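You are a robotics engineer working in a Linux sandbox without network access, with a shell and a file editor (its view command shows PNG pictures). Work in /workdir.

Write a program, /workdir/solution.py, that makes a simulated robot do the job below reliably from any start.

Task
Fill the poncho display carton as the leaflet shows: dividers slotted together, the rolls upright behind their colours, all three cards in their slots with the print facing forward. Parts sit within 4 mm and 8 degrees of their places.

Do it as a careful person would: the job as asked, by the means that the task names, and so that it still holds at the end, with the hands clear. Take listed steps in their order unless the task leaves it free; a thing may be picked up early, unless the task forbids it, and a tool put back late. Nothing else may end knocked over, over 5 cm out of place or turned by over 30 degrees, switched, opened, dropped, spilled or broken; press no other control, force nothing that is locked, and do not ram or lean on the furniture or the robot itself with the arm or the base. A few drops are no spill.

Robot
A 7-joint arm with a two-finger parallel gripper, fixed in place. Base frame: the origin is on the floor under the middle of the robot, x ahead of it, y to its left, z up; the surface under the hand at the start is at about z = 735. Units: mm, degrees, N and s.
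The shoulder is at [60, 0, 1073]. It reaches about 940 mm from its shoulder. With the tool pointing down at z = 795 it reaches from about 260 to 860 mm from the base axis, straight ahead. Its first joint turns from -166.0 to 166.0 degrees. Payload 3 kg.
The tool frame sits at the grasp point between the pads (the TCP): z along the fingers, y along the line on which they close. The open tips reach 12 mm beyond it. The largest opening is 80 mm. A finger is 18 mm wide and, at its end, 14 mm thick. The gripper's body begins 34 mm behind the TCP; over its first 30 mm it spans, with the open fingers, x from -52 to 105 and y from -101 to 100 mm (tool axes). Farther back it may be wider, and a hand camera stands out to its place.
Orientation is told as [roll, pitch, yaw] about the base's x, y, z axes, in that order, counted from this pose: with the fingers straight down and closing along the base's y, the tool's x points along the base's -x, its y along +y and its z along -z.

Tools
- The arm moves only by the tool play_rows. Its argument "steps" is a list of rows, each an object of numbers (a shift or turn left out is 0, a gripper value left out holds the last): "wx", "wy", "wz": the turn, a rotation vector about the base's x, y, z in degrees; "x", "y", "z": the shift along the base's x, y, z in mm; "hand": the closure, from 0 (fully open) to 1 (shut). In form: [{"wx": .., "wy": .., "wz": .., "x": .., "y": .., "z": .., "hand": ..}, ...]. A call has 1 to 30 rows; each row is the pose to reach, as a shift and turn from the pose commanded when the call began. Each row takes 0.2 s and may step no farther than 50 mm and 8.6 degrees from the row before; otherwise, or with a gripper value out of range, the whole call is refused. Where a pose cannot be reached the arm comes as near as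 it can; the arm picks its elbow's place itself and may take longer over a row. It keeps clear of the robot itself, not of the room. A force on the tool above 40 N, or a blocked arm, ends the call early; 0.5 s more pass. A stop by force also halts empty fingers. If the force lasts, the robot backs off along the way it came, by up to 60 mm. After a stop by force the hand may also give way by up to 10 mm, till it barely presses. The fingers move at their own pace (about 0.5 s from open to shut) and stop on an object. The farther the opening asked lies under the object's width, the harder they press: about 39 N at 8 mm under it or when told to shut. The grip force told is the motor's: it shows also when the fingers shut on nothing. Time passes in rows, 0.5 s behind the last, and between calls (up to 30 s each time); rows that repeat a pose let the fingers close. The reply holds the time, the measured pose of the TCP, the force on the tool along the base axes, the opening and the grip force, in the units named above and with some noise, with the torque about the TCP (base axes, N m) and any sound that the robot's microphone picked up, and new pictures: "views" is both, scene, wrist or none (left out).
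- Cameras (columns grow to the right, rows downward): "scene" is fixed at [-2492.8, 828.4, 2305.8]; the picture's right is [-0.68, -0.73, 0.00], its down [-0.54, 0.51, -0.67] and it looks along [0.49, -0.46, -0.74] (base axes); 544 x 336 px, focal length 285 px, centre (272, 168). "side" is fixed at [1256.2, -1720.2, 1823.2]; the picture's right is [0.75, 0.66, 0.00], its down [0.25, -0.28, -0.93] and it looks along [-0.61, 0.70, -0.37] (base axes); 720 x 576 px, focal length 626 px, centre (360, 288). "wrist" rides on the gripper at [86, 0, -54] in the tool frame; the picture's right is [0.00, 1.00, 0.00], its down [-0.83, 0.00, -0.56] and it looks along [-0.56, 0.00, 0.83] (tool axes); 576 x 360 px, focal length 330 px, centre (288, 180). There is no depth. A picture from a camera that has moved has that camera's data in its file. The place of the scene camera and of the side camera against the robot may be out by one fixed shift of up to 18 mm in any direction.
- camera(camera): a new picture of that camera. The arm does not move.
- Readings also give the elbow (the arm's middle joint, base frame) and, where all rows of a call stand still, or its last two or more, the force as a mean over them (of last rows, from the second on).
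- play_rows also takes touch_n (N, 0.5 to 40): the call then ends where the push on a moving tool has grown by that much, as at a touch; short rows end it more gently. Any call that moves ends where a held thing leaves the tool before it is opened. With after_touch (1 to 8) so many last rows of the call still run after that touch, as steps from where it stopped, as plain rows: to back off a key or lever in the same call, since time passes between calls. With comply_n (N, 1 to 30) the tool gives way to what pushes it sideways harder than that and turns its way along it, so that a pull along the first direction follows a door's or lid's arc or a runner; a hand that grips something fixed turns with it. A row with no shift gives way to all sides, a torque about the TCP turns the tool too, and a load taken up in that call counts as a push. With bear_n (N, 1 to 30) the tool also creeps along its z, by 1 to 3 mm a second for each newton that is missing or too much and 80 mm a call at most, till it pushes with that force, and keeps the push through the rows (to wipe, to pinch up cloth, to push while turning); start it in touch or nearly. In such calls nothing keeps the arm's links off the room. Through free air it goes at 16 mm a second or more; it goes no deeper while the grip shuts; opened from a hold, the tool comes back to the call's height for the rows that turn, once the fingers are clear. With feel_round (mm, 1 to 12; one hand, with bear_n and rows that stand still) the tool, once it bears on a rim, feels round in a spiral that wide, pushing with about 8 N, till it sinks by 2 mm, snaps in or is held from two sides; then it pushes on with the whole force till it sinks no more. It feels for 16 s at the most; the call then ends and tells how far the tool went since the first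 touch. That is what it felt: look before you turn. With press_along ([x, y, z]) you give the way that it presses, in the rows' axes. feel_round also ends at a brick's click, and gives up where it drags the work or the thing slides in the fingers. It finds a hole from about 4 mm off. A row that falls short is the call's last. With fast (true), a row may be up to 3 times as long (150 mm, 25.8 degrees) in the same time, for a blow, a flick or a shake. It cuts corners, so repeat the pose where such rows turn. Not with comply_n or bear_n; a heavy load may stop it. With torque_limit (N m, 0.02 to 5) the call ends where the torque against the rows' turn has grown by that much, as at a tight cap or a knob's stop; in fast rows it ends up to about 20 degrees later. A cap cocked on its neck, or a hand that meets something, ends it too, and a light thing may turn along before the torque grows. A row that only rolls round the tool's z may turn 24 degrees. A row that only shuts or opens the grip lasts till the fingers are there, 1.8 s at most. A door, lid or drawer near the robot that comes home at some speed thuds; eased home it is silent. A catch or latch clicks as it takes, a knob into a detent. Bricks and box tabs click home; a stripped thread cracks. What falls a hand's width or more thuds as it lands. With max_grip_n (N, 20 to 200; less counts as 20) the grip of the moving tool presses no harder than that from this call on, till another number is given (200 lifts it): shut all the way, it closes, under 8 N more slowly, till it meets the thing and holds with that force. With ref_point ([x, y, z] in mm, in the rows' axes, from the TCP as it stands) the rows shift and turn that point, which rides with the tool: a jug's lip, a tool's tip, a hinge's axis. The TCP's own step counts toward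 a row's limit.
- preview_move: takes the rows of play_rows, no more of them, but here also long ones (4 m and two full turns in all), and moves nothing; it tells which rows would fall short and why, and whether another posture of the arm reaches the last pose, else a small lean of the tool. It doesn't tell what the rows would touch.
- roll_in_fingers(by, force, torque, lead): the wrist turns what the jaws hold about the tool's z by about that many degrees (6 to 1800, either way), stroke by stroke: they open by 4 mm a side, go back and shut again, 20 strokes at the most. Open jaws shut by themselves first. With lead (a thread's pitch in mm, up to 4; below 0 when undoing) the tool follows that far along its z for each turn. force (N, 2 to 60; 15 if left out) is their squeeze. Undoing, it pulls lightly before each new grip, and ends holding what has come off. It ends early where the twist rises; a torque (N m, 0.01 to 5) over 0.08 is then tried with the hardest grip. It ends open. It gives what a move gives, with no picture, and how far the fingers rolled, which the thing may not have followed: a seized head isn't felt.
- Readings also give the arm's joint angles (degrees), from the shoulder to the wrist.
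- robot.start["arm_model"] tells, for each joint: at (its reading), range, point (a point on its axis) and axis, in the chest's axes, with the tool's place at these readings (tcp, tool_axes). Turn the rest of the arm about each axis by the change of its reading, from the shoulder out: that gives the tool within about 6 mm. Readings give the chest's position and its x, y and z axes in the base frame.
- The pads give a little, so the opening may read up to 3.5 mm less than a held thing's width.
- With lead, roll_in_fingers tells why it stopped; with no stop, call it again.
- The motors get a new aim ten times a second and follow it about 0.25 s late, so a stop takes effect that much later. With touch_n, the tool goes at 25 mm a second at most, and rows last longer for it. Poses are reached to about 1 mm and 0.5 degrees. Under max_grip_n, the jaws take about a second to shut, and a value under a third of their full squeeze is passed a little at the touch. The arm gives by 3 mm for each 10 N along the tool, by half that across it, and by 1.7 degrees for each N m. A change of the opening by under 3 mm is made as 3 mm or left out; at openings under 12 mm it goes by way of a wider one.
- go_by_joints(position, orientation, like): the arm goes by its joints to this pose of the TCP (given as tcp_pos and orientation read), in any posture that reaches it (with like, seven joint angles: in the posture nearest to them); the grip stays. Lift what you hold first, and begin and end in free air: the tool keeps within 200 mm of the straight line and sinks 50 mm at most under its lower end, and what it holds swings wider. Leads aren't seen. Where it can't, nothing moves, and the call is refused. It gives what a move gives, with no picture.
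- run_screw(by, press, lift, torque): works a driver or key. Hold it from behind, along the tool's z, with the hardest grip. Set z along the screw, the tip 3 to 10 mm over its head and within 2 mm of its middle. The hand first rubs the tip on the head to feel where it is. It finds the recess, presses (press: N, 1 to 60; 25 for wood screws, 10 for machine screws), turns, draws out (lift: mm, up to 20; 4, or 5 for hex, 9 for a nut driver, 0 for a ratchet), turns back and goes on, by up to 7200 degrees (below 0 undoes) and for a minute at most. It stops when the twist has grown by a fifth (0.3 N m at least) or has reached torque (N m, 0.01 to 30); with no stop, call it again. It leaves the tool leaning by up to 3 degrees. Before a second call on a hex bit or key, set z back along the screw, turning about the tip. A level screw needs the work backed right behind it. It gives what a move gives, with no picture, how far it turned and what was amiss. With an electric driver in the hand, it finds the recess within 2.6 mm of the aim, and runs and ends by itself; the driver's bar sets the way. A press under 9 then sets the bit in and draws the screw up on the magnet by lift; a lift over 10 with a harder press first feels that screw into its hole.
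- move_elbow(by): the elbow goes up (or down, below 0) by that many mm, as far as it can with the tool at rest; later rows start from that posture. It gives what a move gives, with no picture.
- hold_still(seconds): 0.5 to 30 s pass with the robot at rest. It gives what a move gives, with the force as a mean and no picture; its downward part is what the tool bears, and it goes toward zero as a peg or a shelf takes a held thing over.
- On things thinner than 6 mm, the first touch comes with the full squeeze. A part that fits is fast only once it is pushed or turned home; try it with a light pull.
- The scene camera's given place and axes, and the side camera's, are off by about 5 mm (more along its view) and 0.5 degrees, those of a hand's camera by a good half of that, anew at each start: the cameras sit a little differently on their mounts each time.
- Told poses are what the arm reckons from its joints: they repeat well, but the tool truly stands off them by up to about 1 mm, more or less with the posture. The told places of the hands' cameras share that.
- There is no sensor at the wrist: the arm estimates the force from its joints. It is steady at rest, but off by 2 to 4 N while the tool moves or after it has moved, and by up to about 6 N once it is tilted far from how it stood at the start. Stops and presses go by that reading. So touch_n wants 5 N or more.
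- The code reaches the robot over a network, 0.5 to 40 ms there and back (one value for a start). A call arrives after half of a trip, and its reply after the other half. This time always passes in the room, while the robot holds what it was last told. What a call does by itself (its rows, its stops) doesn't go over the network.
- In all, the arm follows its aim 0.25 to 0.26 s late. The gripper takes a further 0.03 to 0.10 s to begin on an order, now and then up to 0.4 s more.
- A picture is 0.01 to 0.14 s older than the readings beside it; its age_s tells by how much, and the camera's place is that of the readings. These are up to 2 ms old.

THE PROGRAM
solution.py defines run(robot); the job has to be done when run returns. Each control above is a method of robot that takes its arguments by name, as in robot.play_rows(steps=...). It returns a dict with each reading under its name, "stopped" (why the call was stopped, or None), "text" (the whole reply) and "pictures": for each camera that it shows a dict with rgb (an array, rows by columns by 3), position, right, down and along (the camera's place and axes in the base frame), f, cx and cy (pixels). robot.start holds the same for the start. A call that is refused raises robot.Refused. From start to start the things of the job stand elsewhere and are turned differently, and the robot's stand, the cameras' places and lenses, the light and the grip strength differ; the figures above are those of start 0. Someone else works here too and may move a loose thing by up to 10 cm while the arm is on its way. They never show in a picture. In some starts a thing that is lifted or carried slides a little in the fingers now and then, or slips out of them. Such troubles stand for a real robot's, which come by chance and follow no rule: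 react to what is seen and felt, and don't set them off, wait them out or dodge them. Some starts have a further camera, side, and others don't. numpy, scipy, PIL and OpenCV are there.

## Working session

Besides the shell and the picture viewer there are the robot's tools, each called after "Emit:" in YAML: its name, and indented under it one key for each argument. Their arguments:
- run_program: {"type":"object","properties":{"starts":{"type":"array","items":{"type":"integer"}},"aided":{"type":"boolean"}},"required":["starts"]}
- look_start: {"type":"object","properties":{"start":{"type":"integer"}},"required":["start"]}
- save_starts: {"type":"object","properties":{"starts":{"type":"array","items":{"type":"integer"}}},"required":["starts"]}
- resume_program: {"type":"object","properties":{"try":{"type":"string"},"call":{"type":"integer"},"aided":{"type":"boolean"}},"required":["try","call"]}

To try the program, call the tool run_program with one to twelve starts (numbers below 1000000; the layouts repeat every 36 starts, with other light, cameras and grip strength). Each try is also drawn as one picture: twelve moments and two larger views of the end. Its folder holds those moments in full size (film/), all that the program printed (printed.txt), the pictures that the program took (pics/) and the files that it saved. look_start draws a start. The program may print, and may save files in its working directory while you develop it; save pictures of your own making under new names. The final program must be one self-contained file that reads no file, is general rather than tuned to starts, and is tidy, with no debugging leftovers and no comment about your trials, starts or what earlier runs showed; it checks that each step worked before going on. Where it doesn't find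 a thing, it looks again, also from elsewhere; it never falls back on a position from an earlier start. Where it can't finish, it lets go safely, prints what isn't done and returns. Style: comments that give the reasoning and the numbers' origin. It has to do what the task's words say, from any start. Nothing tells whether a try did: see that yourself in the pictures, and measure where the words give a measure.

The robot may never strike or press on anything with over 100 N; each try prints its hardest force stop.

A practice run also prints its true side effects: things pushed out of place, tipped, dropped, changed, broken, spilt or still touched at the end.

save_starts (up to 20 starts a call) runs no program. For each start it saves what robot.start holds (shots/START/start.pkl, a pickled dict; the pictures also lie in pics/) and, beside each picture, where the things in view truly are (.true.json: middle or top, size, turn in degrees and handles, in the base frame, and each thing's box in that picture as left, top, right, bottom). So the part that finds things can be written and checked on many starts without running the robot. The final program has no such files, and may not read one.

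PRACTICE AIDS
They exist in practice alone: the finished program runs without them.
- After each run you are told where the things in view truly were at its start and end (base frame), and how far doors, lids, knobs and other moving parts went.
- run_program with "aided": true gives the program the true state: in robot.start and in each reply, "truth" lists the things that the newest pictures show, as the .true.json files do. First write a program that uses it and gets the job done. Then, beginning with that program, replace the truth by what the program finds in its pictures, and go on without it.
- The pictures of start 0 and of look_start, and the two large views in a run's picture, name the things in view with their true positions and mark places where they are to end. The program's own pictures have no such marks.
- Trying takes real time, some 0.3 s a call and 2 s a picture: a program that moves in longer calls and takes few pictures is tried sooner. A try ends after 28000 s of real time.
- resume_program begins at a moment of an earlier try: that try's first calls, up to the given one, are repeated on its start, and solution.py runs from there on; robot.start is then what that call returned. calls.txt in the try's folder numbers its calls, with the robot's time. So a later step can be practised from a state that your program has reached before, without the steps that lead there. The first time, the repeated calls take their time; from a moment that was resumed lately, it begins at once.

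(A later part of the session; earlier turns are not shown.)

```bash
cd /workdir && sed -n 1,420p solution.py
```

```text
"""Fill the poncho display carton as its leaflet shows.

The leaflet's order is kept: the two long dividers, the three short ones slotted over them, the rolls by colour
from left to right (yellow, red, blue, green), the header card, the ONE SIZE card and the NEW card.

The slots leave about half a millimetre of play, and the cameras' told places are several millimetres off. So the
wrist camera is first calibrated on the carton's rim, and the carton is measured anew before each part goes in.
Parts are lowered with a limit on the force, and the depth at which they stop tells whether they are home. A part
that slips out of the fingers is searched for and brought back to where the ordinary steps can take it.

Units are mm, degrees and N. Poses are 4 x 4 matrices in the base frame, unless a comment names another:
  carton  origin on the mat under the carton's middle; u (its x) toward its back, v (its y) to the left
  mat     the same axes, but tied to the mat with its stands; the carton is loose and may move against it
  foot    a part's own frame: origin in the middle of its underside, z up; a sheet's x is its normal
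A "sheet" is a divider or a card, and a "grip" is the tool's pose in a part's foot frame. Sizes of the parts and of
the mat are those of the kit, measured in calibrated pictures and by touch; those of the robot are from its
description and from robot.start["arm_model"].
"""
from collections import Counter, namedtuple
from contextlib import suppress
from functools import partial
from itertools import product
from operator import itemgetter

import cv2
import numpy as np
from scipy.optimize import least_squares
from scipy.spatial import cKDTree
from scipy.spatial.transform import Rotation


class Trouble(Exception):
    """A step did not work out; the text says which."""


class Lost(Trouble):
    """The held thing has left the fingers."""


class Stuck(Trouble):
    """Trying again would not help."""


# ---------------------------------------------------------------- geometry

first = itemgetter(0)


def pose(x=0.0, y=0.0, z=0.0, rx=0.0, ry=0.0, rz=0.0):
    """A pose that is turned about x, y, z in that order, then shifted. Arrays give a stack of poses."""
    values = np.stack(np.broadcast_arrays(x, y, z, rx, ry, rz), -1)
    T = np.zeros((*values.shape[:-1], 4, 4))
    T[..., :3, :3] = Rotation.from_euler('xyz', values[..., 3:], degrees=True).as_matrix()
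    T[..., :3, 3], T[..., 3, 3] = values[..., :3], 1.0
    return T


def apply(T, points):
    return np.asarray(points, float) @ T[:3, :3].T + T[:3, 3]


def inverse(T):
    return np.linalg.inv(T)


def unit(vector):
    return np.asarray(vector, float) / np.linalg.norm(vector)


def wrap(angle, middle=0.0):
    return (angle - middle + 180.0) % 360.0 - 180.0 + middle


def heading(T):
    return np.degrees(np.arctan2(T[1, 0], T[0, 0]))


def raised(T, by):
    return pose(z=by) @ T


def difference(start, goal):
    """The shift and the rotation vector from one pose to another."""
    return goal[:3, 3] - start[:3, 3], Rotation.from_matrix(goal[:3, :3] @ start[:3, :3].T).as_rotvec(degrees=True)


def between(start, goal, part):
    shift, turn = difference(start, goal)
    T = pose(*(start[:3, 3] + part * shift))
    T[:3, :3] = Rotation.from_rotvec(part * turn, degrees=True).as_matrix() @ start[:3, :3]
    return T


def unlike(tool, others, distance):
    """Whether a tool pose differs from all the others by that distance, or by 18 degrees in direction."""
    return all(np.linalg.norm((tool - other)[:3, 3]) > distance or tool[:3, 2] @ other[:3, 2] < 0.95
               for other in others)


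def nearest_on_path(path, T):
    options = []
    for start, goal in zip(path, path[1:]):
        way = goal[:3, 3] - start[:3, 3]
        options.append(between(start, goal, np.clip(way @ (T - start)[:3, 3] / (way @ way + 1e-9), 0, 1)))
    return min(options, key=lambda option: np.linalg.norm((option - T)[:3, 3]))


def shift_grid(half_x, half_y, pitch):
    """A grid of points in the x-y plane, round the origin."""
    x, y = (np.arange(-half, half + pitch / 2, pitch) for half in (half_x, half_y))
    return np.stack([*np.meshgrid(x, y, indexing='ij'), np.zeros((len(x), len(y)))], -1)


# ---------------------------------------------------------------- the arm

DOWN = np.diag([-1.0, 1.0, -1.0, 1.0])          # the tool's pose at orientation [0, 0, 0]
SHOULDER = np.array([60.0, 0.0, 1073.0])
WRIST_IN_TOOL = np.array([0.0, 0.0, -210.4])    # the point of the last axis that is level with the sixth
WRIST_OFFSET, FOREARM, UPPER_ARM = 88.0, 392.8, 326.6
STRETCH_LIMIT = 710.0                           # the two links' length, less a margin for the elbow's stop


def wrist_of(tool):
    """How far the arm has to stretch for a tool pose, and the angles of its last two joints there.

    This takes the fifth joint as straight, so that the arm is a plane triangle. The forearm's axis is set
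    off from that triangle's side by 12 degrees.
    """
    x, y, z = (SHOULDER - tool[:3, 3]) @ tool[:3, :3] - WRIST_IN_TOOL
    aside = np.hypot(x, y) - WRIST_OFFSET
    stretch = np.hypot(aside, z)
    at_wrist = np.arccos(np.clip((FOREARM ** 2 - UPPER_ARM ** 2 + stretch ** 2) / (2 * FOREARM * stretch), -1, 1))
    return stretch, np.degrees(np.arctan2(aside, -z) - at_wrist) - 12.0, wrap(-np.degrees(np.arctan2(y, x)), -45.0)


def reachable(tool):
    """Whether the wrist stays off the robot's own column, and its joints some degrees within their ranges."""
    stretch, sixth, seventh = wrist_of(tool)
    off_base = np.hypot(*apply(tool, WRIST_IN_TOOL)[:2]) > 240.0
    return off_base and 230.0 <= stretch <= STRETCH_LIMIT and -27.0 <= sixth <= 170.0 and -203.0 <= seventh <= 115.0


def within_reach(tool):
    """The pose, drawn toward the shoulder on its level as far as it takes to reach it."""
    inward = unit([*(SHOULDER - tool[:3, 3])[:2], 0.0])
    for distance in range(0, 200, 5):
        nearer = pose(*(distance * inward)) @ tool
        if wrist_of(nearer)[0] <= STRETCH_LIMIT:
            break
    return nearer


def dipped(tool):
    """The pose for a move by the joints. A hand that points ahead has its wrist near a stop, so it is dipped."""
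    lean = np.degrees(np.arccos(np.clip(-tool[2, 2], -1, 1)))
    turned = tool.copy()
    if lean > 48:
        turn = (lean - 30) * unit(np.cross(tool[:3, 2], (0, 0, -1)))
        turned[:3, :3] = Rotation.from_rotvec(turn, degrees=True).as_matrix() @ tool[:3, :3]
    return turned


def hand_boxes(opening):
    """The hand's half on its +y side, as boxes in the tool frame: fingertip, finger, body, camera, wrist."""
    pad = opening / 2
    return np.array([((-9, pad, -8), (9, pad + 15, 12)), ((-11, pad, -34), (11, pad + 24, -8)),
                     ((-52, 0, -120), (33, 101, -34)), ((33, 0, -120), (105, 50, -38)),
                     ((-55, 0, -270), (55, 55, -120))])


def hand_corners(tool, opening):
    half = np.array([corner for box in hand_boxes(opening) for corner in product(*box.T)])
    return apply(tool, np.vstack([half, half * (1, -1, 1)]))


def room_for(tool, opening, points):
    """The least distance from the hand to some points."""
    seen = apply(inverse(tool), points)
    seen[:, 1] = np.abs(seen[:, 1])
    return min(np.linalg.norm(np.maximum(low - seen, seen - high).clip(0), axis=1).min()
               for low, high in hand_boxes(opening))


class Arm:
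    """Moves the tool to poses, watches over what it holds and takes the wrist camera's pictures."""

    def __init__(self, robot):
        self.robot = robot
        self.mount = np.eye(4)      # the wrist camera's true pose against its told one
        self.held_width = None
        self.unreached = []         # poses of which the arm fell short
        self.note(robot.start)
        self.aim = self.tool        # the commanded pose, from which the rows count

    def note(self, reply):
        self.reply = reply
        self.tool = pose(*reply['tcp_pos'], *reply['orientation']) @ DOWN
        self.opening = reply['gripper_width']
        self.stopped = reply.get('stopped')

    def check_hold(self):
        left = 'left the tool' in (self.stopped or '')
        if left:
            self.aim = self.tool
        if self.held_width is not None and (left or self.opening < 0.3 * self.held_width):
            self.held_width = None
            raise Lost('it slipped out of the fingers')

    def move(self, *path, step=40.0, opening=None, rest=0, **options):
        """Go through the poses in straight lines, then rest for some rows. False if the robot stopped on the way."""
        poses, last = [], self.aim
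        for goal in path:
            # A row may step 50 mm and 8.6 degrees, and a call may have 30 rows.
            shift, turn = difference(last, goal)
            count = int(max(np.linalg.norm(shift) / step, np.linalg.norm(turn) / 7.0)) + 1
            poses += [between(last, goal, part) for part in np.arange(1, count + 1) / count]
            last = goal
        poses += [last] * rest
        for index in range(0, len(poses), 30):
            batch, rows = poses[index:index + 30], []
            for T in batch:
                values = np.concatenate(difference(self.aim, T)).tolist()
                rows.append(dict(zip(('x', 'y', 'z', 'wx', 'wy', 'wz'), values)))
                if opening is not None:
                    rows[-1]['hand'] = max(0.0, 1.0 - opening / 80.0)
            self.note(self.robot.play_rows(steps=rows, **options))
            self.aim = nearest_on_path([self.aim] + batch, self.tool) if self.stopped else batch[-1]
            if not self.stopped and np.linalg.norm((self.tool - self.aim)[:3, 3]) > 10.0:
                self.aim, self.stopped = self.tool, 'short of its aim'
                self.unreached.append(batch[-1])
            self.check_hold()
            if self.stopped:
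                return False
        return True

    def swing(self, goal):
        """Go by the joints through free air. This sets the elbow upright, which wanders off in long rows."""
        wrist = apply(goal, WRIST_IN_TOOL) - SHOULDER
        like = [np.degrees(np.arctan2(wrist[1], wrist[0])), 20, 0, 110, 0, 55, wrist_of(goal)[2]]
        turn = Rotation.from_matrix((goal @ DOWN)[:3, :3]).as_euler('xyz', degrees=True)
        try:
            self.note(self.robot.go_by_joints(position=goal[:3, 3].tolist(), orientation=turn.tolist(),
                                              like=[float(angle) for angle in like]))
        except self.robot.Refused:
            # Go in rows instead, turning the way round that keeps the last joint within its range.
            long_way = abs(like[6] - wrist_of(self.aim)[2]) > 180
            return self.move(between(self.aim, goal, 0.5) @ pose(rz=180 * long_way), goal)
        self.aim = self.tool if self.stopped else goal
        self.check_hold()
        return not self.stopped

    def bear_down(self, shift):
        """Go sideways by a little while pressing down, with twice the error of the force reading."""
        self.note(self.robot.play_rows(steps=[{'x': float(shift[0]), 'y': float(shift[1])}] * 2,
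                                       bear_n=8, press_along=[0, 0, -1]))
        self.aim = self.tool
        self.check_hold()

    def set_jaws(self, opening, squeeze=200):
        """Open or shut at rest; such a row lasts until the fingers are there."""
        self.held_width = None
        if abs(self.opening - opening) > 1.0:
            self.move(rest=1, opening=opening, max_grip_n=squeeze)

    def grasp(self, width, squeeze):
        """Shut the jaws; True if they hold something of that width. The pads give by up to 3.5 mm."""
        self.set_jaws(0, squeeze)
        if max(1.0, width - 4.0) < self.opening < width + 2.0:
            self.held_width = self.opening
        return self.held_width is not None

    def look(self):
        """A wrist picture. It is older than the readings, so the arm first rests for two rows."""
        self.move(rest=2, views='wrist')
        return View(self.reply['pictures']['wrist'], self.tool, self.mount)


# ---------------------------------------------------------------- pictures

CAMERA_IN_TOOL = np.array([86.0, 0.0, -54.0])
CAMERA_TILT = 34.2
RED, GREEN, BLUE = 0, 1, 2


class View:
    """One wrist picture, with the camera's pose.

    Colours are compared as ratios (differences of logarithms), because light and colour cast vary.
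    The 10 levels that are added before each logarithm keep the grain of dark pixels out.
    """

    def __init__(self, picture, tool, mount):
        self.rgb = np.asarray(picture['rgb'], np.float32)
        self.focal = picture['f']
        self.centre = np.array([picture['cx'], picture['cy']]) - 0.5    # counted from the first pixel's middle
        axes = np.array([picture['right'], picture['down'], picture['along']]).T
        self.told = pose(*apply(tool, CAMERA_IN_TOOL))
        self.told[:3, :3] = Rotation.from_matrix(axes).as_matrix()
        self.camera = self.told @ mount

    def project(self, points, camera=None):
        seen = apply(inverse(self.camera if camera is None else camera), points)
        return self.centre + self.focal * seen[..., :2] / np.maximum(seen[..., 2:], 1.0)

    def colours(self, points):
        """The colours at a grid of points; NaN outside the picture."""
        pixels = self.project(points).astype(np.float32)
        flat = pixels.reshape(-1, pixels.shape[-2], 2)
        found = cv2.remap(self.rgb, flat[..., 0], flat[..., 1], cv2.INTER_LINEAR,
                          borderMode=cv2.BORDER_CONSTANT, borderValue=(np.nan,) * 3)
        return found.reshape(*pixels.shape[:-1], 3)

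    def plan(self, frame, half_x, half_y, pitch):
        """The picture as a map of the frame's x-y plane, with the x of its rows and the y of its columns."""
        grid = shift_grid(half_x, half_y, pitch)
        return self.colours(apply(frame, grid)), grid[:, 0, 0], grid[0, :, 1]

    def on_level(self, pixel, z):
        """Where the ray through a pixel meets the level z."""
        ray = self.camera[:3, :3] @ [*((np.asarray(pixel) - self.centre) / self.focal), 1.0]
        return self.camera[:3, 3] + ray * (z - self.camera[2, 3]) / ray[2]


def looking_at(target, yaw, distance, pitch=0.0):
    """The tool pose that has the target in the middle of the wrist picture."""
    tool = pose(rz=yaw) @ pose(ry=pitch) @ DOWN
    tilt = np.radians(CAMERA_TILT)
    spot = CAMERA_IN_TOOL + distance * np.array([-np.sin(tilt), 0.0, np.cos(tilt)])
    tool[:3, 3] = target - tool[:3, :3] @ spot
    return tool


def shifted(image, rows, columns):
    """image[r + rows, c + columns] at each place r, c; 0 beyond the border."""
    move = np.float32([[1, 0, -columns], [0, 1, -rows]])
    return cv2.warpAffine(image, move, image.shape[1::-1])


def fall_along(view, frame, spots, across, along, channel, search):
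    """Where one colour channel falls most steeply across a line, within `search` mm of each of the spots.

    Gives the offsets along `across` and the falls (log ratio over 2.4 mm), 0 where none is seen.
    The profiles are sampled every 0.1 mm, and reach 15 samples beyond the search on each side.
    """
    offsets = np.arange(-search - 1.5, search + 1.55, 0.1)
    grid = (spots[:, None, None] + np.linspace(-1, 1, 7)[:, None, None] * along + offsets[:, None] * across)
    level = view.colours(apply(frame, grid))[..., channel].mean(1)
    whole = np.isfinite(level).all(1)
    level = np.nan_to_num(level)
    slope = -np.gradient(cv2.GaussianBlur(level, (0, 1), 4.0, borderType=cv2.BORDER_REPLICATE), axis=1)
    best = 15 + slope[:, 15:-15].argmax(1)
    index = np.arange(len(spots))
    fall = np.log((level[index, best - 12] + 10) / (level[index, best + 12] + 10))
    inside = (best > 15) & (best < len(offsets) - 16)
    return offsets[best], np.where(whole & inside, fall, 0.0)


# ---------------------------------------------------------------- seeing the carton and the mat

TABLE = 735.0           # the table's height in the base frame
TABLE_TO_MAT = 11.0     # the mat lies on a board
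RIM = 63.0              # the carton's height
# Four edges on the rim keep their contrast in any light: the outer ones of the white strips in the long walls,
# where blue falls, and of the brown liner in the short walls, where red falls toward the green skin.
# The liner's spots leave out the places where the dividers meet it.
WHITE_EDGE, LINER_EDGE = 82.0, 111.3
Edge = namedtuple('Edge', 'spots across channel')
RIM_EDGES = ([Edge([(side * WHITE_EDGE, v, RIM) for v in range(-105, 106, 10)], (side, 0, 0), BLUE)
              for side in (-1, 1)]
             + [Edge([(u, side * LINER_EDGE, RIM) for u in (-70, -60, -50, -40, -13, -4, 4, 13, 40, 50, 60, 70)],
                     (0, side, 0), RED) for side in (-1, 1)])
# The mat's front and left edges, where the wooden board gives way to blue.
MAT_EDGES = [Edge([(-181.5, v, 0) for v in range(10, 401, 15)], (1, 0, 0), RED),
             Edge([(u, 415.0, 0) for u in range(-170, 101, 15)], (0, -1, 0), RED)]


def spot_carton(view, rim_z):
    """The carton frame, roughly: the place and turn at which the weakest of the rim's four edges shows best."""
    middle = view.on_level(view.centre, rim_z)
    matches, pitch = [], 2.0
    for yaw in range(0, 180, 2):
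        frame = pose(*middle, rz=yaw)
        colours, x, y = view.plan(frame, 400, 400, pitch)
        level = np.log(colours + 10)
        blue, green = level[..., BLUE].copy(), level[..., GREEN] - level[..., RED]
        score = np.inf
        for side in (-1, 1):
            # Each contrast is averaged along its wall, over 210 and 140 mm.
            white = np.clip(np.nan_to_num(blue - shifted(blue, 2 * side, 0)), -0.5, 0.5)
            white = cv2.dilate(cv2.blur(white, (105, 1)), np.ones((3, 1)))
            liner = np.clip(np.nan_to_num(green - shifted(green, 0, -2 * side)), -0.5, 0.5)
            liner = cv2.dilate(cv2.blur(liner, (1, 71)), np.ones((1, 3)))
            score = np.minimum(score, np.minimum(shifted(white, side * (WHITE_EDGE - 2) / pitch, 0),
                                                 shifted(liner, 0, side * (LINER_EDGE + 2) / pitch)))
        row, column = np.unravel_index(score.argmax(), score.shape)
        matches.append((score[row, column], frame @ pose(x[row], y[column], -RIM)))
    carton = max(matches, key=first)[1]
    # The rim looks the same from behind; the carton's front is the side toward the robot.
    return carton if carton[:2, 0] @ carton[:2, 3] > 0 else carton @ pose(rz=180)


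def edge_marks(view, frame, edges, search):
    """Pixels where an edge shows with a contrast of a quarter or more, each with its edge's point and direction."""
    marks = []
    for spots, across, channel in edges:
        spots, across = np.array(spots, float), np.array(across)
        along = np.abs(across[[1, 0, 2]])
        offset, fall = fall_along(view, frame, spots, across, 4.0 * along, channel, search)
        pixels = view.project(apply(frame, spots + offset[:, None] * across))
        marks += [(*pixel, *spot, *along) for pixel, spot in zip(pixels[fall > 0.25], spots[fall > 0.25])]
    return np.array(marks).reshape(-1, 8)


def mark_errors(view, camera, frame, marks):
    """How many pixels each mark lies beside its edge."""
    start = view.project(apply(frame, marks[:, 2:5]), camera)
    way = view.project(apply(frame, marks[:, 2:5] + marks[:, 5:]), camera) - start
    off = marks[:, :2] - start
    return (way[:, 0] * off[:, 1] - way[:, 1] * off[:, 0]) / np.linalg.norm(way, axis=1)
```

```bash
cd /workdir && sed -n 84,140p runs/046_start180/log.txt | cut -c1-230
```

```text
68 t=157.8 fit_sheets/fit_sheet/let_go/set_jaws {'max_grip_n': 200} p=[-25.95  -1.03  39.68] F=[0.0, -1.0, 0.8] w=14.0 g=0.0 q3=7.3
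69 t=159.1 fit_sheets/fit_sheet/let_go  p=[-26.51  -1.6   79.48] F=[-0.1, -1.0, -1.3] w=14.0 g=0.0 q3=8.9
70 t=160.2 fit_sheets/see_sheet/set_jaws {'max_grip_n': 200} p=[-26.51  -1.6   79.48] F=[0.0, -0.9, -1.2] w=79.8 g=0.1 q3=8.9
71 t=161.5 fit_sheets/see_sheet/look_at/go  p=[-27.15  -1.39 229.78] F=[0.5, -1.1, -1.4] w=79.8 g=0.0 q3=12.7
72 t=165.0 fit_sheets/see_sheet/look_at/go/swing  p=[-129.09  276.9   229.58] F=[1.3, -1.4, -0.4] w=79.8 g=0.0 q3=-2.5
73 t=166.0 fit_sheets/see_sheet/look_at/go {'touch_n': 15} p=[-129.09  277.04  216.48] F=[0.2, -0.6, 1.1] w=79.8 g=0.0 q3=-2.3
74 t=166.9 fit_sheets/see_sheet/look_at/look  p=[-129.02  276.97  216.78] F=[0.2, -0.6, 0.9] w=79.8 g=0.1 q3=-2.3 PIC 18
## sheet left_short_divider [-0.29 -1.27  0.  ] 0.45
## grip left short divider 0 90 0.00 0 20
75 t=168.1 fit_sheets/fit_sheet/take_sheet/set_jaws {'max_grip_n': 200} p=[-129.02  276.97  216.88] F=[0.2, -0.4, 0.8] w=21.6 g=0.0 q3=-2.3
76 t=171.0 fit_sheets/fit_sheet/take_sheet/go/swing  p=[-69.27 275.28 229.38] F=[-0.4, -1.7, 0.0] w=21.6 g=0.1 q3=2.7
77 t=176.4 fit_sheets/fit_sheet/take_sheet/go {'touch_n': 15} p=[-69.41 275.85 105.68] F=[-0.5, -0.6, 0.7] w=21.6 g=0.1 q3=3.5
78 t=179.9 fit_sheets/fit_sheet/take_sheet {'touch_n': 8} p=[-68.56 275.43  36.38] F=[-0.1, 0.2, 0.5] w=21.6 g=0.2 q3=2.2
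79 t=180.8 fit_sheets/fit_sheet/take_sheet/grasp/set_jaws {'max_grip_n': 40} p=[-69.76 275.35  36.08] F=[0.1, -0.4, -0.2] w=3.9 g=0.1 q3=2.4 STOP: stopped in row 1: the force on the tool passed its limit at 40 N (the readings are 
80 t=181.9 fit_sheets/fit_sheet/take_sheet  p=[-69.83 275.57  52.08] F=[0.5, -1.4, -1.7] w=3.9 g=0.1 q3=2.6
81 t=182.8 fit_sheets/fit_sheet/take_sheet  p=[-70.18 274.93  76.48] F=[0.6, -0.7, -1.5] w=3.9 g=0.0 q3=3.0
82 t=184.3 fit_sheets/fit_sheet/insert_sheet/check_carton/look_at/go  p=[-69.97 274.86 249.38] F=[0.3, -1.1, -0.7] w=3.9 g=0.1 q3=5.9
83 t=186.5 _sheets/fit_sheet/insert_sheet/check_carton/look_at/go/swing  p=[-82.66  -0.4  257.48] F=[-0.8, 0.9, -0.5] w=3.9 g=0.1 q3=-7.3
84 t=187.4 fit_sheets/fit_sheet/insert_sheet/check_carton/look_at/look  p=[-82.59  -0.04 257.28] F=[-0.7, 0.9, -0.6] w=3.9 g=0.0 q3=-7.3 PIC 19
## track 24 [ 0.46 -0.68] -0.02
85 t=188.6 fit_sheets/fit_sheet/insert_sheet/enter_slot/go/swing  p=[ -6.04  52.4  248.68] F=[-1.1, -0.9, -0.9] w=3.9 g=0.0 q3=9.8
86 t=192.5 fit_sheets/fit_sheet/insert_sheet/enter_slot/go {'touch_n': 15} p=[ -5.69  52.61 166.18] F=[0.2, -0.4, 0.2] w=3.9 g=0.1 q3=9.2
87 t=193.6 fit_sheets/fit_sheet/insert_sheet/enter_slot  p=[ -3.71  52.91 140.88] F=[1.2, -1.8, -0.2] w=3.9 g=0.1 q3=8.8
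88 t=199.1 fit_sheets/fit_sheet/insert_sheet/enter_slot {'touch_n': 8} p=[-0.88 52.92 76.68] F=[-0.3, -0.4, 0.3] w=3.9 g=0.1 q3=8.9
## tap 0 True [ 0.08 -0.53 36.6 ] -29.21
89 t=201.8 fit_sheets/fit_sheet/insert_sheet/enter_slot {'touch_n': 9} p=[-0.67 52.56 33.78] F=[-0.4, -1.1, -0.1] w=3.9 g=0.0 q3=7.9
## seated left_short_divider 0 -6 True -6.30 [ 0.44 -0.31 -6.3 ]
90 t=202.7 fit_sheets/fit_sheet/let_go/set_jaws {'max_grip_n': 200} p=[-0.74 52.49 33.88] F=[-0.5, -1.0, 0.0] w=14.0 g=0.1 q3=7.9
91 t=204.1 fit_sheets/fit_sheet/let_go  p=[-0.88 52.49 74.38] F=[0.1, -0.9, -1.2] w=14.0 g=0.0 q3=9.0
92 t=205.0 fit_sheets/fit_sheet/press_home/set_jaws {'max_grip_n': 20} p=[-0.95 52.42 74.28] F=[0.0, -0.8, -1.1] w=0.0 g=26.2 q3=9.0
93 t=206.3 fit_sheets/fit_sheet/press_home/go  p=[ -0.95  52.56 230.18] F=[0.6, -0.8, -1.4] w=0.0 g=25.8 q3=12.3
94 t=207.5 fit_sheets/fit_sheet/press_home/go/swing  p=[  0.07  45.78 229.98] F=[0.4, -0.6, -1.1] w=0.0 g=26.5 q3=-6.4
95 t=213.0 fit_sheets/fit_sheet/press_home/go {'touch_n': 15} p=[  0.42  45.43 103.98] F=[-0.2, -1.4, 0.9] w=0.0 g=25.3 q3=-4.4
96 t=216.4 fit_sheets/fit_sheet/press_home {'touch_n': 7} p=[ 0.49 45.64 65.98] F=[0.3, -2.1, 0.7] w=0.0 g=26.4 q3=-3.7
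## pressed -6.02
97 t=217.3 fit_sheets/fit_sheet/press_home  p=[ -0.    45.71 106.28] F=[0.9, -0.4, -0.9] w=0.0 g=25.9 q3=-3.9
## NOT HOME
## grip left short divider 0 90 0.00 0 20
98 t=218.2 fit_sheets/fit_sheet/take_sheet/set_jaws {'max_grip_n': 200} p=[  0.35  45.5  106.88] F=[0.8, -0.5, -0.8] w=22.1 g=0.0 q3=-3.9
99 t=219.5 fit_sheets/fit_sheet/take_sheet/go  p=[ -0.43  45.56 229.58] F=[0.4, -0.8, -0.3] w=22.1 g=0.0 q3=-3.6
100 t=220.3 fit_sheets/fit_sheet/take_sheet/go/swing  p=[  0.47  52.43 230.18] F=[1.1, -1.1, 0.3] w=22.1 g=0.0 q3=-3.3
101 t=225.8 fit_sheets/fit_sheet/take_sheet/go {'touch_n': 15} p=[  0.32  53.28 103.78] F=[0.1, -0.6, 0.9] w=22.1 g=0.1 q3=-3.9
102 t=229.3 fit_sheets/fit_sheet/take_sheet {'touch_n': 8} p=[-0.03 53.49 33.88] F=[0.7, -1.0, 0.3] w=22.1 g=0.1 q3=-2.8
103 t=230.3 fit_sheets/fit_sheet/take_sheet/grasp/set_jaws {'max_grip_n': 40} p=[ 0.04 52.28 33.88] F=[0.5, -0.7, 0.0] w=0.0 g=33.4 q3=-2.8
## TROUBLE the fingers missed the left short divider
104 t=231.2 fit_sheets/recover/empty_hand/set_jaws {'max_grip_n': 200} p=[ 0.04 52.28 33.88] F=[0.5, -0.7, 0.0] w=22.1 g=0.1 q3=-2.8
105 t=233.3 fit_sheets/recover/empty_hand {'touch_n': 15} p=[ 0.18 52.43 73.98] F=[0.1, -0.6, -0.6] w=22.1 g=0.0 q3=-3.0
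106 t=234.8 fit_sheets/restand/check_carton/look_at/go  p=[  0.11  53.2  260.48] F=[0.1, -0.4, -0.2] w=22.1 g=0.0 q3=-2.4
107 t=236.2 fit_sheets/restand/check_carton/look_at/go/swing  p=[-82.4   -0.59 259.98] F=[0.7, 0.2, -0.2] w=22.1 g=0.0 q3=-3.2
108 t=236.9 fit_sheets/restand/check_carton/look_at/go {'touch_n': 15} p=[-82.19  -0.24 256.78] F=[0.5, -0.6, 0.2] w=22.1 g=0.1 q3=-3.2
109 t=237.8 fit_sheets/restand/check_carton/look_at/look  p=[-82.33  -0.24 256.88] F=[0.5, -0.7, 0.4] w=22.1 g=0.1 q3=-3.2 PIC 20
## track 24 [0.21 0.24] -0.03
110 t=239.0 fit_sheets/restand/find_mat/set_jaws {'max_grip_n': 200} p=[-82.55  -0.53 256.78] F=[0.5, -0.7, 0.3] w=79.8 g=0.1 q3=-3.2
111 t=240.8 fit_sheets/restand/find_mat/look_at/go/swing  p=[-153.71  277.74  279.28] F=[1.7, 0.2, -0.4] w=79.8 g=0.0 q3=-5.4
112 t=241.7 fit_sheets/restand/find_mat/look_at/look  p=[-153.28  277.03  279.08] F=[1.5, 0.1, -0.4] w=79.8 g=0.0 q3=-5.3 PIC 21
## rack [-0.03 -0.31  0.  ] 19
113 t=243.7 ts/restand/find_fallen_sheet/spot_sheet/views_round/go/swing  p=[-119.99  249.4   280.08] F=[-0.8, -0.8, -0.7] w=79.8 g=0.1 q3=-7.7
```

```bash
cd /workdir && sed -n 420,900p solution.py
```

```text
def fit_edges(view, frame, edges, searches, free_height=False):
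    """The frame whose edges fit one picture, sought ever more narrowly, and how many marks agree with it.

    The count is that of the edges along x or of those along y, whichever is less. The loss is a robust one,
    as fingers and parts hide stretches of the edges.
    """
    for search in searches:
        marks = edge_marks(view, frame, edges, search)
        if len(marks) < 12:
            return frame, 0

        def moved(p):
            return frame @ pose(p[0], p[1], p[3] * free_height, rz=p[2])

        fit = least_squares(lambda p: np.r_[mark_errors(view, view.camera, moved(p), marks), 0.02 * p],
                            np.zeros(4), loss='soft_l1', f_scale=0.3)
        frame = moved(fit.x)
    return frame, int(marks[np.abs(fit.fun[:-4]) < 0.8, 5:7].sum(0).min())


def fit_mount(views, cartons):
    """The camera's true place on its mount, the carton frame and the median error, from several views of the rim."""
    marks = [edge_marks(view, carton, RIM_EDGES, 1.5) for view, carton in zip(views, cartons)]

    def unpack(p):
        return pose(*p[:6]), cartons[0] @ pose(*p[6:9], rz=p[9])

    def errors(p):
        mount, carton = unpack(p)
        return np.concatenate([mark_errors(view, view.told @ mount, carton, seen)
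                               for view, seen in zip(views, marks)])

    fit = least_squares(errors, np.zeros(10), loss='soft_l1', f_scale=0.3)
    fit = least_squares(errors, fit.x, loss='cauchy', f_scale=0.4)
    return *unpack(fit.x), np.median(np.abs(fit.fun))


# ---------------------------------------------------------------- the rolls

ROLL_RADIUS, ROLL_HEIGHT = 23.0, 100.0
CAP_HEIGHT = 97.8       # the edge of the black cap, which is 12 mm across, on the roll's domed top
ROLL_GRIP = 78.0        # over the label, and high enough for the fingertips to stay out of the cells
# Radii and heights; they lie close on the shoulder, which a finger comes near when it fits a small card.
ROLL_RINGS = [(23, z) for z in (0, 15, 30, 45, 60, 74, 87)] + [(20.5, 90), (18, 93), (15, 96), (5, 100)]
ROLL_OUTLINE = np.array([(radius * np.cos(angle), radius * np.sin(angle), z)
                         for radius, z in ROLL_RINGS for angle in np.radians(np.arange(0, 360, 15))])
# Each colour's hue, and how far a colour cast may shift it; in the order of the marks on the carton's front.
HUES = {'yellow': (47, 17), 'red': (357, 20), 'blue': (220, 30), 'green': (125, 45)}
Roll = namedtuple('Roll', 'colour place tint')
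Cell = namedtuple('Cell', 'name colour place')
# The dividers make cells of 53 mm on the carton's floor, which is 4 mm thick.
CELLS = [Cell(f'{row} {colour} roll', colour, (u, v, 4.0))
         for colour, v in zip(HUES, (79.5, 26.5, -26.5, -79.5))
         for row, u in (('back', 53.0), ('middle', 0.0), ('front', -53.0))]


def colour_name(rgb):
    hue = cv2.cvtColor(np.float32([[rgb]]), cv2.COLOR_RGB2HSV)[0, 0, 0]
    return next((name for name, (middle, spread) in HUES.items() if abs(wrap(hue - middle)) < spread), None)


def tint_of(rgb):
    """A colour without its brightness."""
    level = rgb.mean(-1, keepdims=True)
    return (rgb - level) / (level + 3)


def find_rolls(view, ground, half_x, half_y):
    """The rolls that stand on the ground frame's x-y plane: black caps with one colour all round them."""
    frame = ground @ pose(z=CAP_HEIGHT)
    colours, x, y = view.plan(frame, half_x + 14, half_y + 14, 1.0)
    chroma = np.nan_to_num(np.ptp(colours, axis=2))
    angles = np.radians(np.arange(0, 360, 30))
    circle = np.c_[np.cos(angles), np.sin(angles)]
    spokes = np.c_[circle, np.zeros(len(circle))]
    # Two of the twelve points on the ring, 10 mm from the middle, may lie in a glint.
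    ring = np.sort([shifted(chroma, *(10.0 * way)) for way in circle], axis=0)[2]
    score = cv2.blur((ring - cv2.blur(chroma, (5, 5))) / (ring + 30), (3, 3))
    rolls = []
    while score.max() > 0.3:
        row, column = np.unravel_index(score.argmax(), score.shape)
        cv2.circle(score, (int(column), int(row)), 15, 0, -1)
        middle = np.array([x[row], y[column], 0.0])
        round_cap = np.nan_to_num(view.colours(apply(frame, middle + 10.0 * spokes)))
        names = [colour_name(rgb) for rgb in round_cap]
        colour = max(HUES, key=names.count)
        if names.count(colour) < 10:
            continue
        # Centre on the cap's edge, which lies where the brightness has risen half way along each spoke.
        radii = np.arange(1.5, 10.5, 0.1)
        for _ in range(2):
            level = np.nan_to_num(view.colours(apply(frame, middle + spokes[:, None] * radii[:, None])).max(2))
            half = (level[:, :5].mean(1) + level[:, -5:].mean(1)) / 2
            edge = radii[0] + 0.1 * (level < half[:, None]).sum(1)
            middle = middle + 2 * (edge[:, None] * spokes).mean(0)
        dark = level[:, 0].mean() < 0.7 * np.median(level[:, -1])
        if dark and 4.2 < edge.mean() < 7.5 and edge.std() < 1.0:
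            rolls.append(Roll(colour, apply(ground, middle), np.median(tint_of(round_cap), 0)))
    return rolls


def roll_shows(view, roll):
    """Whether the cap and the colour round it lie where they should; this also works at a flat angle."""
    sideways = 11.0 * unit(np.cross(roll.place - view.camera[:3, 3], (0, 0, 1)))
    cap, *beside = np.nan_to_num(view.colours(roll.place + [0, 0, CAP_HEIGHT] + np.outer((0, -1, 1), sideways)))
    return all(colour_name(rgb) == roll.colour and np.ptp(cap) < 0.5 * np.ptp(rgb) for rgb in beside)


# ---------------------------------------------------------------- the dividers and cards

def patch(half, low, high, middles=(0,), pitch=3.0):
    """A grid of points in a sheet's plane: from low to high, and `half` to each side of the middles."""
    return np.array([(0, middle + y, z) for middle in middles
                     for y in np.linspace(-half, half, int(2 * half / pitch) + 1)
                     for z in np.linspace(low, high, int((high - low) / pitch) + 1)])


THICKNESS = 3.0
TAB_HEIGHT = 30.0       # of the header card's tab; also the depth of the slots for the cards
RAIL = 12.0             # the height of a stand: two rails, 16 mm wide in all, with a gap of 4 mm
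# tab:    the length of the foot
# depths: how far under the top edge to grip, the best first; the fingertips have to stay over the rim
# stand:  the foot frame in its stand, against the mat, and rail: that stand's length
# seat:   the foot frame in the carton, against the carton
# holes:  points in the slits or beside the tab, and text: six rows across its lettering; they tell how it lies
Sheet = namedtuple('Sheet', 'name length height tab depths stand rail seat holes text')
LONG = 221, 120, patch(1.5, 32, 52, (-53, 0, 53), 1.5)
SHORT = 154, 140, patch(1.5, 4, 24, (-26.5, 26.5), 1.5)
# In the order in which they stand on the mat, from the front, so that none hides the next one.
DIVIDERS = [Sheet(name, length, 56, length, (20, 14), pose(-155 + 43.1 * k, 275), rail,
                  pose(u, v, 4, rz=turn), holes, ())
            for k, (name, (length, rail, holes), u, v, turn) in enumerate((
                ('back long divider', LONG, 26.5, 0, 0),
                ('front long divider', LONG, -26.5, 0, 0),
                ('left short divider', SHORT, 0, 53, -90),
                ('middle short divider', SHORT, 0, 0, -90),
                ('right short divider', SHORT, 0, -53, -90)))]
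# The cards stand with their print to the front, so they go into their slots without being turned.
CARDS = [Sheet('header card', 220, 122, 160, (24, 18, 12), pose(116, 275), 120, pose(84, 0, RIM - TAB_HEIGHT),
               patch(10, 5, 25, (-95, 95)), patch(22, 40, 55, (-60, 60))),
         Sheet('ONE SIZE card', 52, 66, 52, (5,), pose(69, 220), 40, pose(-84, -55, RIM - TAB_HEIGHT),
               (), patch(18, 42, 57)),
         Sheet('NEW card', 52, 66, 52, (5,), pose(69, 330), 40, pose(-84, 55, RIM - TAB_HEIGHT),
               (), patch(18, 42, 57))]


def is_card(sheet):
    return len(sheet.text) > 0


def edge_of(sheet, height):
    return np.linspace((0, -sheet.length / 2, height), (0, sheet.length / 2, height), 23)


def face_of(sheet):
    face = patch(sheet.length / 2, 0, sheet.height, pitch=4)
    return face[(np.abs(face[:, 1]) <= sheet.tab / 2) | (face[:, 2] >= TAB_HEIGHT)]


def outline_score(view, foot, sheet, shifts, gap, leaning=True):
    """How clearly the ends and the top edge of an upright sheet show, for each shift (x, y, 0) of it.

    The sheet is seen from -x. Colours are compared `gap` mm to either side of each edge, and the contrasts are
    multiplied, so that every edge has to show. With `leaning`, the shift along x is that of the top alone.
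    """
    def contrast(points, across):
        share = np.ones_like(points)
        if leaning:
            share[:, 0] = points[:, 2] / sheet.height
        spots = shifts[..., None, :] * share + points
        inner, outer = (np.log(view.colours(apply(foot, spots + way * gap * np.array(across))) + 10)
                        for way in (-1, 1))
        return np.nan_to_num(np.abs(inner - outer).max(-1)).clip(0, 0.6).mean(-1)

    # The ends are judged on the tab where there is one; else near the top, which no neighbour hides.
    heights = (6.0, 26.0) if sheet.tab < sheet.length else (sheet.height - 22, sheet.height - 3)
    score = 1.0
    for side in (-1, 1):
        end, corner = side * sheet.tab / 2, side * sheet.length / 2
        score = score * contrast(np.linspace(*((-THICKNESS / 2, end, z) for z in heights), 8), (0, side, 0))
        score = score * contrast(np.linspace(*((THICKNESS / 2, part * corner, sheet.height)
                                               for part in (0.4, 0.9)), 8), (1, 0, 0))
    return score ** 0.25


def peak(grid, score):
    """The middle of the highest hill of a score over a grid, and its height."""
    top = np.unravel_index(score.argmax(), score.shape)
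    weight = np.maximum(score - 0.8 * score[top], 0) * (np.linalg.norm(grid - grid[top], axis=-1) < 3.0) + 1e-12
    return (grid * weight[..., None]).sum((0, 1)) / weight.sum(), score[top]


# ---------------------------------------------------------------- seeing what has fallen
# A fallen part may lie any way, so many guesses at its pose are held against pictures from all sides.
# A guess is a frame in the part's middle, with y along its length; for a sheet, x is its normal.
# A score judges a stack of guesses from 0 to 1; it forgives errors of about `gap` mm.

def scatter(rng, places, length, width):
    """Guesses in the mat frame at places on its plan: flat, steep, sloping or on end.

    They rest on the mat, on the stands, on the carton or on the rolls; the likelier ways are drawn more often.
    """
    count = len(places)
    lean = rng.choice((0, 0, 45, 90, 90, 135), count) + rng.normal(0, 14, count)
    slope = rng.normal(0, rng.choice((4, 20), count)) + 90 * (rng.random(count) < 0.06)
    turn = rng.choice((0, 180), count) + rng.normal(0, rng.choice((5, 90), count))
    support = rng.choice((0, 0, 0, 10, 10, 10, 62, 62, 100), count)
    guesses = pose(*places.T, rx=slope, rz=turn) @ pose(ry=lean)
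    guesses[:, 2, 3] = np.abs(guesses[:, 2, 1:3]) @ (length, width) / 2 + support
    return guesses


def vary(rng, guesses, amounts):
    """The guesses, moved at random: most along their length and about it, which shows least."""
    steps = rng.normal(size=(len(guesses), 6)) * (0.6, 1.2, 0.6, 0.5, 1.5, 0.5)
    return guesses @ pose(*(steps.T * amounts))


def climb(rng, score, guesses, gaps):
    """Breed the best guesses, judged ever more finely; gives the winner and its score."""
    def rate(guesses, gap):
        return np.concatenate([score(guesses[index:index + 5000], gap) for index in range(0, len(guesses), 5000)])

    for stage, gap in enumerate(gaps):
        # Of guesses that are alike only the best goes on, so that one false hill can't crowd out the others.
        guesses = guesses[np.argsort(-rate(guesses, gap))]
        niches = np.round(guesses[:, :3, 1:] * (2, 2, 1 / 15)).astype(int)
        guesses = guesses[np.sort(np.unique(niches, axis=0, return_index=True)[1])[:max(20, 2500 >> stage)]]
        for _ in range(5 + 2 * stage):
            brood = vary(rng, np.repeat(guesses, 16, 0), np.tile(np.linspace(0, gap, 16), len(guesses)))
            scores = rate(brood, gap).reshape(-1, 16)
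            guesses = brood[16 * np.arange(len(guesses)) + scores.argmax(1)]
    return guesses[scores.max(1).argmax()], scores.max()


def look_up(view, image, middles, axes, points):
    """The image's values at points given along each guess's axes; NaN outside the picture."""
    turn = view.camera[:3, :3].astype(np.float32)
    seen = np.float32(points) @ (np.float32(axes) @ turn) + np.float32(middles - view.camera[:3, 3])[:, None] @ turn
    pixels = seen[..., :2] * (view.focal / np.maximum(seen[..., 2:], 1)) + view.centre
    return cv2.remap(image, np.float32(pixels), None, cv2.INTER_LINEAR,
                     borderMode=cv2.BORDER_CONSTANT, borderValue=(np.nan,) * 4)


def likeness(view, tint):
    """How well each pixel's tint agrees: 1 up to 35 % off, as light and shade make it, and 0 from 60 % on."""
    off = np.linalg.norm(tint_of(view.rgb) - tint, axis=2) / max(np.linalg.norm(tint), 0.3)
    return np.float32(2.4 - 4 * off).clip(0, 1)


def blank_out(image, view, points):
    """Make the outline of some points count neither for a guess nor against it."""
    cv2.fillConvexPoly(image, cv2.convexHull(np.int32(np.round(view.project(points)))), (np.nan,) * 4)


def sheet_score(views, sheet, tints, panels, leaflet):
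    """A score for a sheet: each of its four edges has to show, with the sheet's tint on the inner side.

    Stands and table are as brown as a divider, so edges that known panels explain count only a third.
    The leaflet is as white as a card and shows pictures of all parts, so it is left out.
    """
    images = []
    for view in views:
        unexplained = np.ones(view.rgb.shape[:2], np.uint8)
        cv2.polylines(unexplained, np.int32(np.round(view.project(panels))), True, 0)
        images.append(cv2.merge([np.log(view.rgb[..., RED] + 10), np.log(view.rgb[..., BLUE] + 10),
                                 cv2.distanceTransform(unexplained, cv2.DIST_L2, 3).clip(0, 50),
                                 np.max([likeness(view, tint) for tint in tints], 0)]))
        blank_out(images[-1], view, leaflet)
    half = np.array([sheet.length, sheet.height]) / 2
    face = np.array([(x * sheet.tab / 2, y * half[1], 0) for x in (-0.8, -0.4, 0, 0.4, 0.8) for y in (-0.6, 0, 0.6)])

    def score(guesses, gap):
        middles, axes = guesses[:, :3, 3], guesses[:, :3, [1, 2, 0]].transpose(0, 2, 1)
        count = 4 if gap > 6 else 8
        spread = (np.arange(count) + 0.5) / count * 2 - 1
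        total = 1.0
        for out, way in ((1, -1), (1, 1), (0, -1), (0, 1)):     # the foot, the top and the two ends
            along, outward, length = axes[:, 1 - out], way * axes[:, out], half[1 - out]
            centres = middles + half[out] * outward
            if sheet.tab < sheet.length and (out, way) == (1, -1):
                length = sheet.tab / 2
            elif sheet.tab < sheet.length and out == 0:
                centres, length = centres + TAB_HEIGHT / 2 * along, length - TAB_HEIGHT / 2
            points = [(length * part, step, 0) for step in (-gap, gap) for part in spread]
            found, weights = 0.0, 0.7       # the head start marks down an edge that few pictures show
            for view, image in zip(views, images):
                # Compare across the edge as this camera sees it; a picture that sees the sheet edge-on counts little.
                across = np.cross(along, view.camera[:3, 3] - centres)
                across /= np.linalg.norm(across, axis=1, keepdims=True)
                facing, thick = (across * outward).sum(1), THICKNESS * np.abs((across * axes[:, 2]).sum(1))
                across *= np.sign(facing)[:, None]
                inner, outer = np.split(look_up(view, image, centres + across * thick[:, None] / 2,
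                                                np.stack([along, across, outward], 1), points), 2, 1)
                fresh = ((inner[..., 2] + outer[..., 2] - 2 * gap - 2) / 3).clip(0.35, 1)
                edge = fresh * inner[..., 3] * (np.abs(inner - outer)[..., :2].mean(-1) / 0.2).clip(0, 1)
                weight = ((np.abs(facing) * half[out] + thick) / (3 * gap + 4)).clip(0, 1)
                found = found + weight * np.nan_to_num(edge).mean(1)
                weights = weights + weight * np.isfinite(edge).mean(1)
            total = total * (0.1 + found / weights)
        # Print and slits may take up three tenths of the face.
        alike = np.stack([look_up(view, image, middles, axes, face)[..., 3] for view, image in zip(views, images)])
        alike = np.nansum(alike, (0, 2)) / (np.isfinite(alike).sum((0, 2)) + 1)
        return total ** 0.25 * np.minimum(alike / 0.7, 1) ** 2
    return score


def right_way_round(views, sheet, middle):
    """Of the four ways in which a sheet fits its outline, the foot frame whose holes and lettering are seen best."""
    blank = patch(sheet.tab / 2 - 4, 6, (TAB_HEIGHT if sheet.tab < sheet.length else sheet.height) - 4)

    def evidence(foot, view):
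        def levels(points):
            return np.log(view.colours(apply(foot, points)) + 10)

        sight = unit(apply(inverse(foot), view.camera[:3, 3]) - (0, 0, sheet.height / 2))[0]
        holes = text = 0.0
        if len(sheet.holes):
            holes = np.abs(levels(sheet.holes) - np.median(levels(blank), 0)).mean(1).clip(0, 0.5).mean()
        if is_card(sheet) and sight < 0:
            # Lettering varies within 6 mm along its rows, which shade doesn't. Mere grain speaks against that way.
            rows = levels(sheet.text).mean(1).reshape(-1, 6)
            text = np.abs(rows[2:] - rows[:-2]).mean() - 0.04
        return np.nan_to_num(sight ** 2 * (holes + text))

    feet = [middle @ pose(rx=over, rz=turn) @ pose(z=-sheet.height / 2) for over in (0, 180) for turn in (0, 180)]
    return max(feet, key=lambda foot: sum(evidence(foot, view) for view in views))


def roll_patches(gap):
    """Points (along, across, toward the camera) on a roll's two coloured bands, on its label and round it.

    The label reaches from 19 to 57 mm over the foot, which tells the foot from the top.
    """
    def skin(heights, inset=gap):
        return [(z - 50, (ROLL_RADIUS - inset) * np.sin(angle), (ROLL_RADIUS - inset) * np.cos(angle))
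                for z in heights for angle in np.radians((-80, -40, 0, 40, 80))]

    round_it = [(z - 50, side * (ROLL_RADIUS + gap), 0) for z in (10, 68, 80) for side in (-1, 1)]
    ends = [(-50 - gap, 0, ROLL_RADIUS + gap), (-50 - gap, 0, -ROLL_RADIUS - gap), (50 + gap, 0, 0)]
    return skin((1 + gap, 18 - gap)), skin((59 + gap, 87 - gap)), skin((19 + gap, 57 - gap), 0), round_it + ends


def roll_score(views, tint, known):
    """A score for a roll: its tint on both bands, and neither on the label nor round it. Known rolls are left out."""
    masks = []
    for view in views:
        masks.append(likeness(view, tint))
        for outline in known:
            blank_out(masks[-1], view, outline)

    def score(guesses, gap):
        patches = roll_patches(gap)
        member = np.repeat(np.eye(4), [len(points) for points in patches], 0)
        middles, along = guesses[:, :3, 3], guesses[:, :3, 1]
        right, seen = 0.0, 4.0      # the head start marks down a patch that few pictures show
        for view, mask in zip(views, masks):
            across = np.cross(view.camera[:3, 3] - middles, along)
            across /= np.linalg.norm(across, axis=1, keepdims=True)
            axes = np.stack([along, across, np.cross(along, across)], 1)
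            found = look_up(view, mask, middles, axes, np.vstack(patches))
            right = right + np.nan_to_num(np.abs(found - member[:, 2:].sum(1))) @ member
            seen = seen + np.isfinite(found) @ member
        return (right / seen).prod(1)
    return score


# ---------------------------------------------------------------- the workplace

TRAVEL = 230.0      # the TCP's height over the mat on its way: a held roll then passes 50 mm over those that stand
# In the mat frame: the front of the first stand, the board's front, back and sides, and the table's front.
FRONT_RAIL, BOARD_FRONT, BOARD_BACK, BOARD_SIDE, TABLE_FRONT = -163.0, -185.0, 145.0, 421.0, -225.0
CARTON_DEPTH, CARTON_WIDTH = 180.0, 230.0
RIM_OUTLINE = np.array([(u, side * CARTON_WIDTH / 2, RIM) for side in (-1, 1) for u in range(-90, 91, 10)]
                       + [(side * CARTON_DEPTH / 2, v, RIM) for side in (-1, 1) for v in range(-110, 111, 10)])
# The leaflet stands behind the mat and leans back by 30 degrees.
LEAFLET = np.array([(167 + 0.58 * z, v, z) for v in range(-210, 211, 15) for z in range(0, 200, 15)])


class Workplace:
    """Knows where things are, and moves the hand among them."""

    def __init__(self, robot):
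        self.arm = Arm(robot)
        self.carton = self.mat = None
        self.rolls = []         # those that stand on the mat
        self.fallen = []        # the foot frames of those that don't
        self.done = []          # the names of the parts that are in the carton
        self.tints = {}         # how each part's colour looks in this light
        self.put_back = None    # a function that puts the held part safely away
        self.travel = TRAVEL

    def at_travel_height(self, tool):
        return within_reach(raised(dipped(tool), max(0.0, self.carton[2, 3] + self.travel - tool[2, 3])))

    def approachable(self, tool):
        """Whether the arm can come down to a pose from travel height without its last joint running out."""
        high = self.at_travel_height(tool)
        (*_, before), (*_, after) = wrist_of(high), wrist_of(tool)
        return (reachable(high) and reachable(raised(tool, 40)) and abs(after - before) < 90 and -195 < after < 108
                and unlike(tool, self.arm.unreached, 100))

    def move(self, *path, **options):
        """A move that nothing should stop."""
        if not self.arm.move(*path, **options):
            raise Trouble(f'the arm was {self.arm.stopped}')

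    def go(self, tool):
        """Up, across and down to a pose in free air."""
        arm = self.arm
        if arm.aim[2, 3] < self.carton[2, 3] + self.travel - 15:
            self.move(self.at_travel_height(arm.aim))
        high = self.at_travel_height(tool)
        if not arm.swing(high):
            raise Trouble(f'the arm was {arm.stopped}')
        if tool[2, 3] < high[2, 3] - 1:
            self.move(tool, touch_n=15)

    def let_go(self, opening):
        self.arm.set_jaws(opening)
        self.move(within_reach(raised(self.arm.aim, 40)), step=12)
        self.travel = TRAVEL

    def look_at(self, frame, point, yaw, distance, pitch=0.0):
        self.go(looking_at(apply(frame, point), heading(frame) + yaw, distance, pitch))
        return self.arm.look()

    def on_plan(self, frame):
        """A frame's u and v on the mat."""
        return (inverse(self.mat) @ frame)[:2, 3]

    def empty_cells(self):
        return [cell for cell in CELLS if cell.name not in self.done]

    def roll_outlines(self, but=None):
        places = ([roll.place for roll in self.rolls if roll is not but]
                  + [apply(self.carton, cell.place) for cell in CELLS if cell.name in self.done])
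        return ([place + ROLL_OUTLINE for place in places]
                + [apply(foot, ROLL_OUTLINE) for foot in self.fallen if foot is not but])

    def obstacles(self, but=None):
        """Points on all that a hand may meet when it works from above."""
        return np.vstack([apply(self.mat, LEAFLET), apply(self.carton, RIM_OUTLINE), *self.roll_outlines(but)])

    def panels(self, but=None):
        """The carton's walls, the edges of board and table, the rails and the sheets: foot frame, length, height."""
        panels = ([(self.carton @ pose(u), CARTON_WIDTH, RIM) for u in (-90, -79, 79, 90)]
                  + [(self.carton @ pose(0, v, rz=90), CARTON_DEPTH, RIM) for v in (-113, 113)]
                  + [(self.mat @ pose(BOARD_FRONT, z=-TABLE_TO_MAT), 2 * BOARD_SIDE, TABLE_TO_MAT),
                     (self.mat @ pose(TABLE_FRONT, z=-TABLE_TO_MAT - 30), 1000, 30)])
        for sheet in DIVIDERS + CARDS:
            panels += [(self.mat @ sheet.stand @ pose(u), sheet.rail, RAIL) for u in (-8, 8)]
            if sheet is not but:
                foot = self.carton @ sheet.seat if sheet.name in self.done else self.mat @ sheet.stand
                panels.append((foot, sheet.length, sheet.height))
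        return panels

    def clutter(self, but=None):
        """Points on all that a hand may meet when it comes in low; too close for a finger to fit between."""
        return np.vstack([self.obstacles(but), *(apply(foot, patch(length / 2, height % 11, height, pitch=11))
                                                 for foot, length, height in self.panels(but))])

    def room(self, tool, opening, clutter):
        """How far the hand stays from the clutter, the board and the table; 0 out of reach."""
        u, v, z = apply(inverse(self.mat), hand_corners(tool, opening)).T
        off_board = np.max([z, BOARD_FRONT - u, u - BOARD_BACK, np.abs(v) - BOARD_SIDE], 0)
        off_ground = np.minimum(off_board, np.maximum(z + TABLE_TO_MAT, TABLE_FRONT - u)).min()
        return min(off_ground, room_for(tool, opening, clutter)) if off_ground > 0 and reachable(tool) else 0.0

    def free_spot(self, footprint, grip, opening, clutter):
        """A frame well within the mat, near the robot, with room for a held thing and for the hand."""
        taken = cKDTree(clutter[:, :2])
        places = product(range(-145, 110, 25), range(-380, 200, 20), range(-180, 180, 30))
        for u, v, turn in sorted(places, key=lambda p: np.linalg.norm(apply(self.mat, (*p[:2], 0))) + abs(p[2])):
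            spot, on_mat = self.mat @ pose(u, v, rz=turn), apply(pose(u, v, rz=turn), footprint)
            if (-175 < on_mat[:, 0].min() and on_mat[:, 0].max() < 130 and on_mat[:, 1].min() > -400
                    and taken.query(apply(spot, footprint)[:, :2])[0].min() > 16
                    and self.room(spot @ grip, opening, clutter) > 6 and self.approachable(spot @ grip)):
                return spot
```

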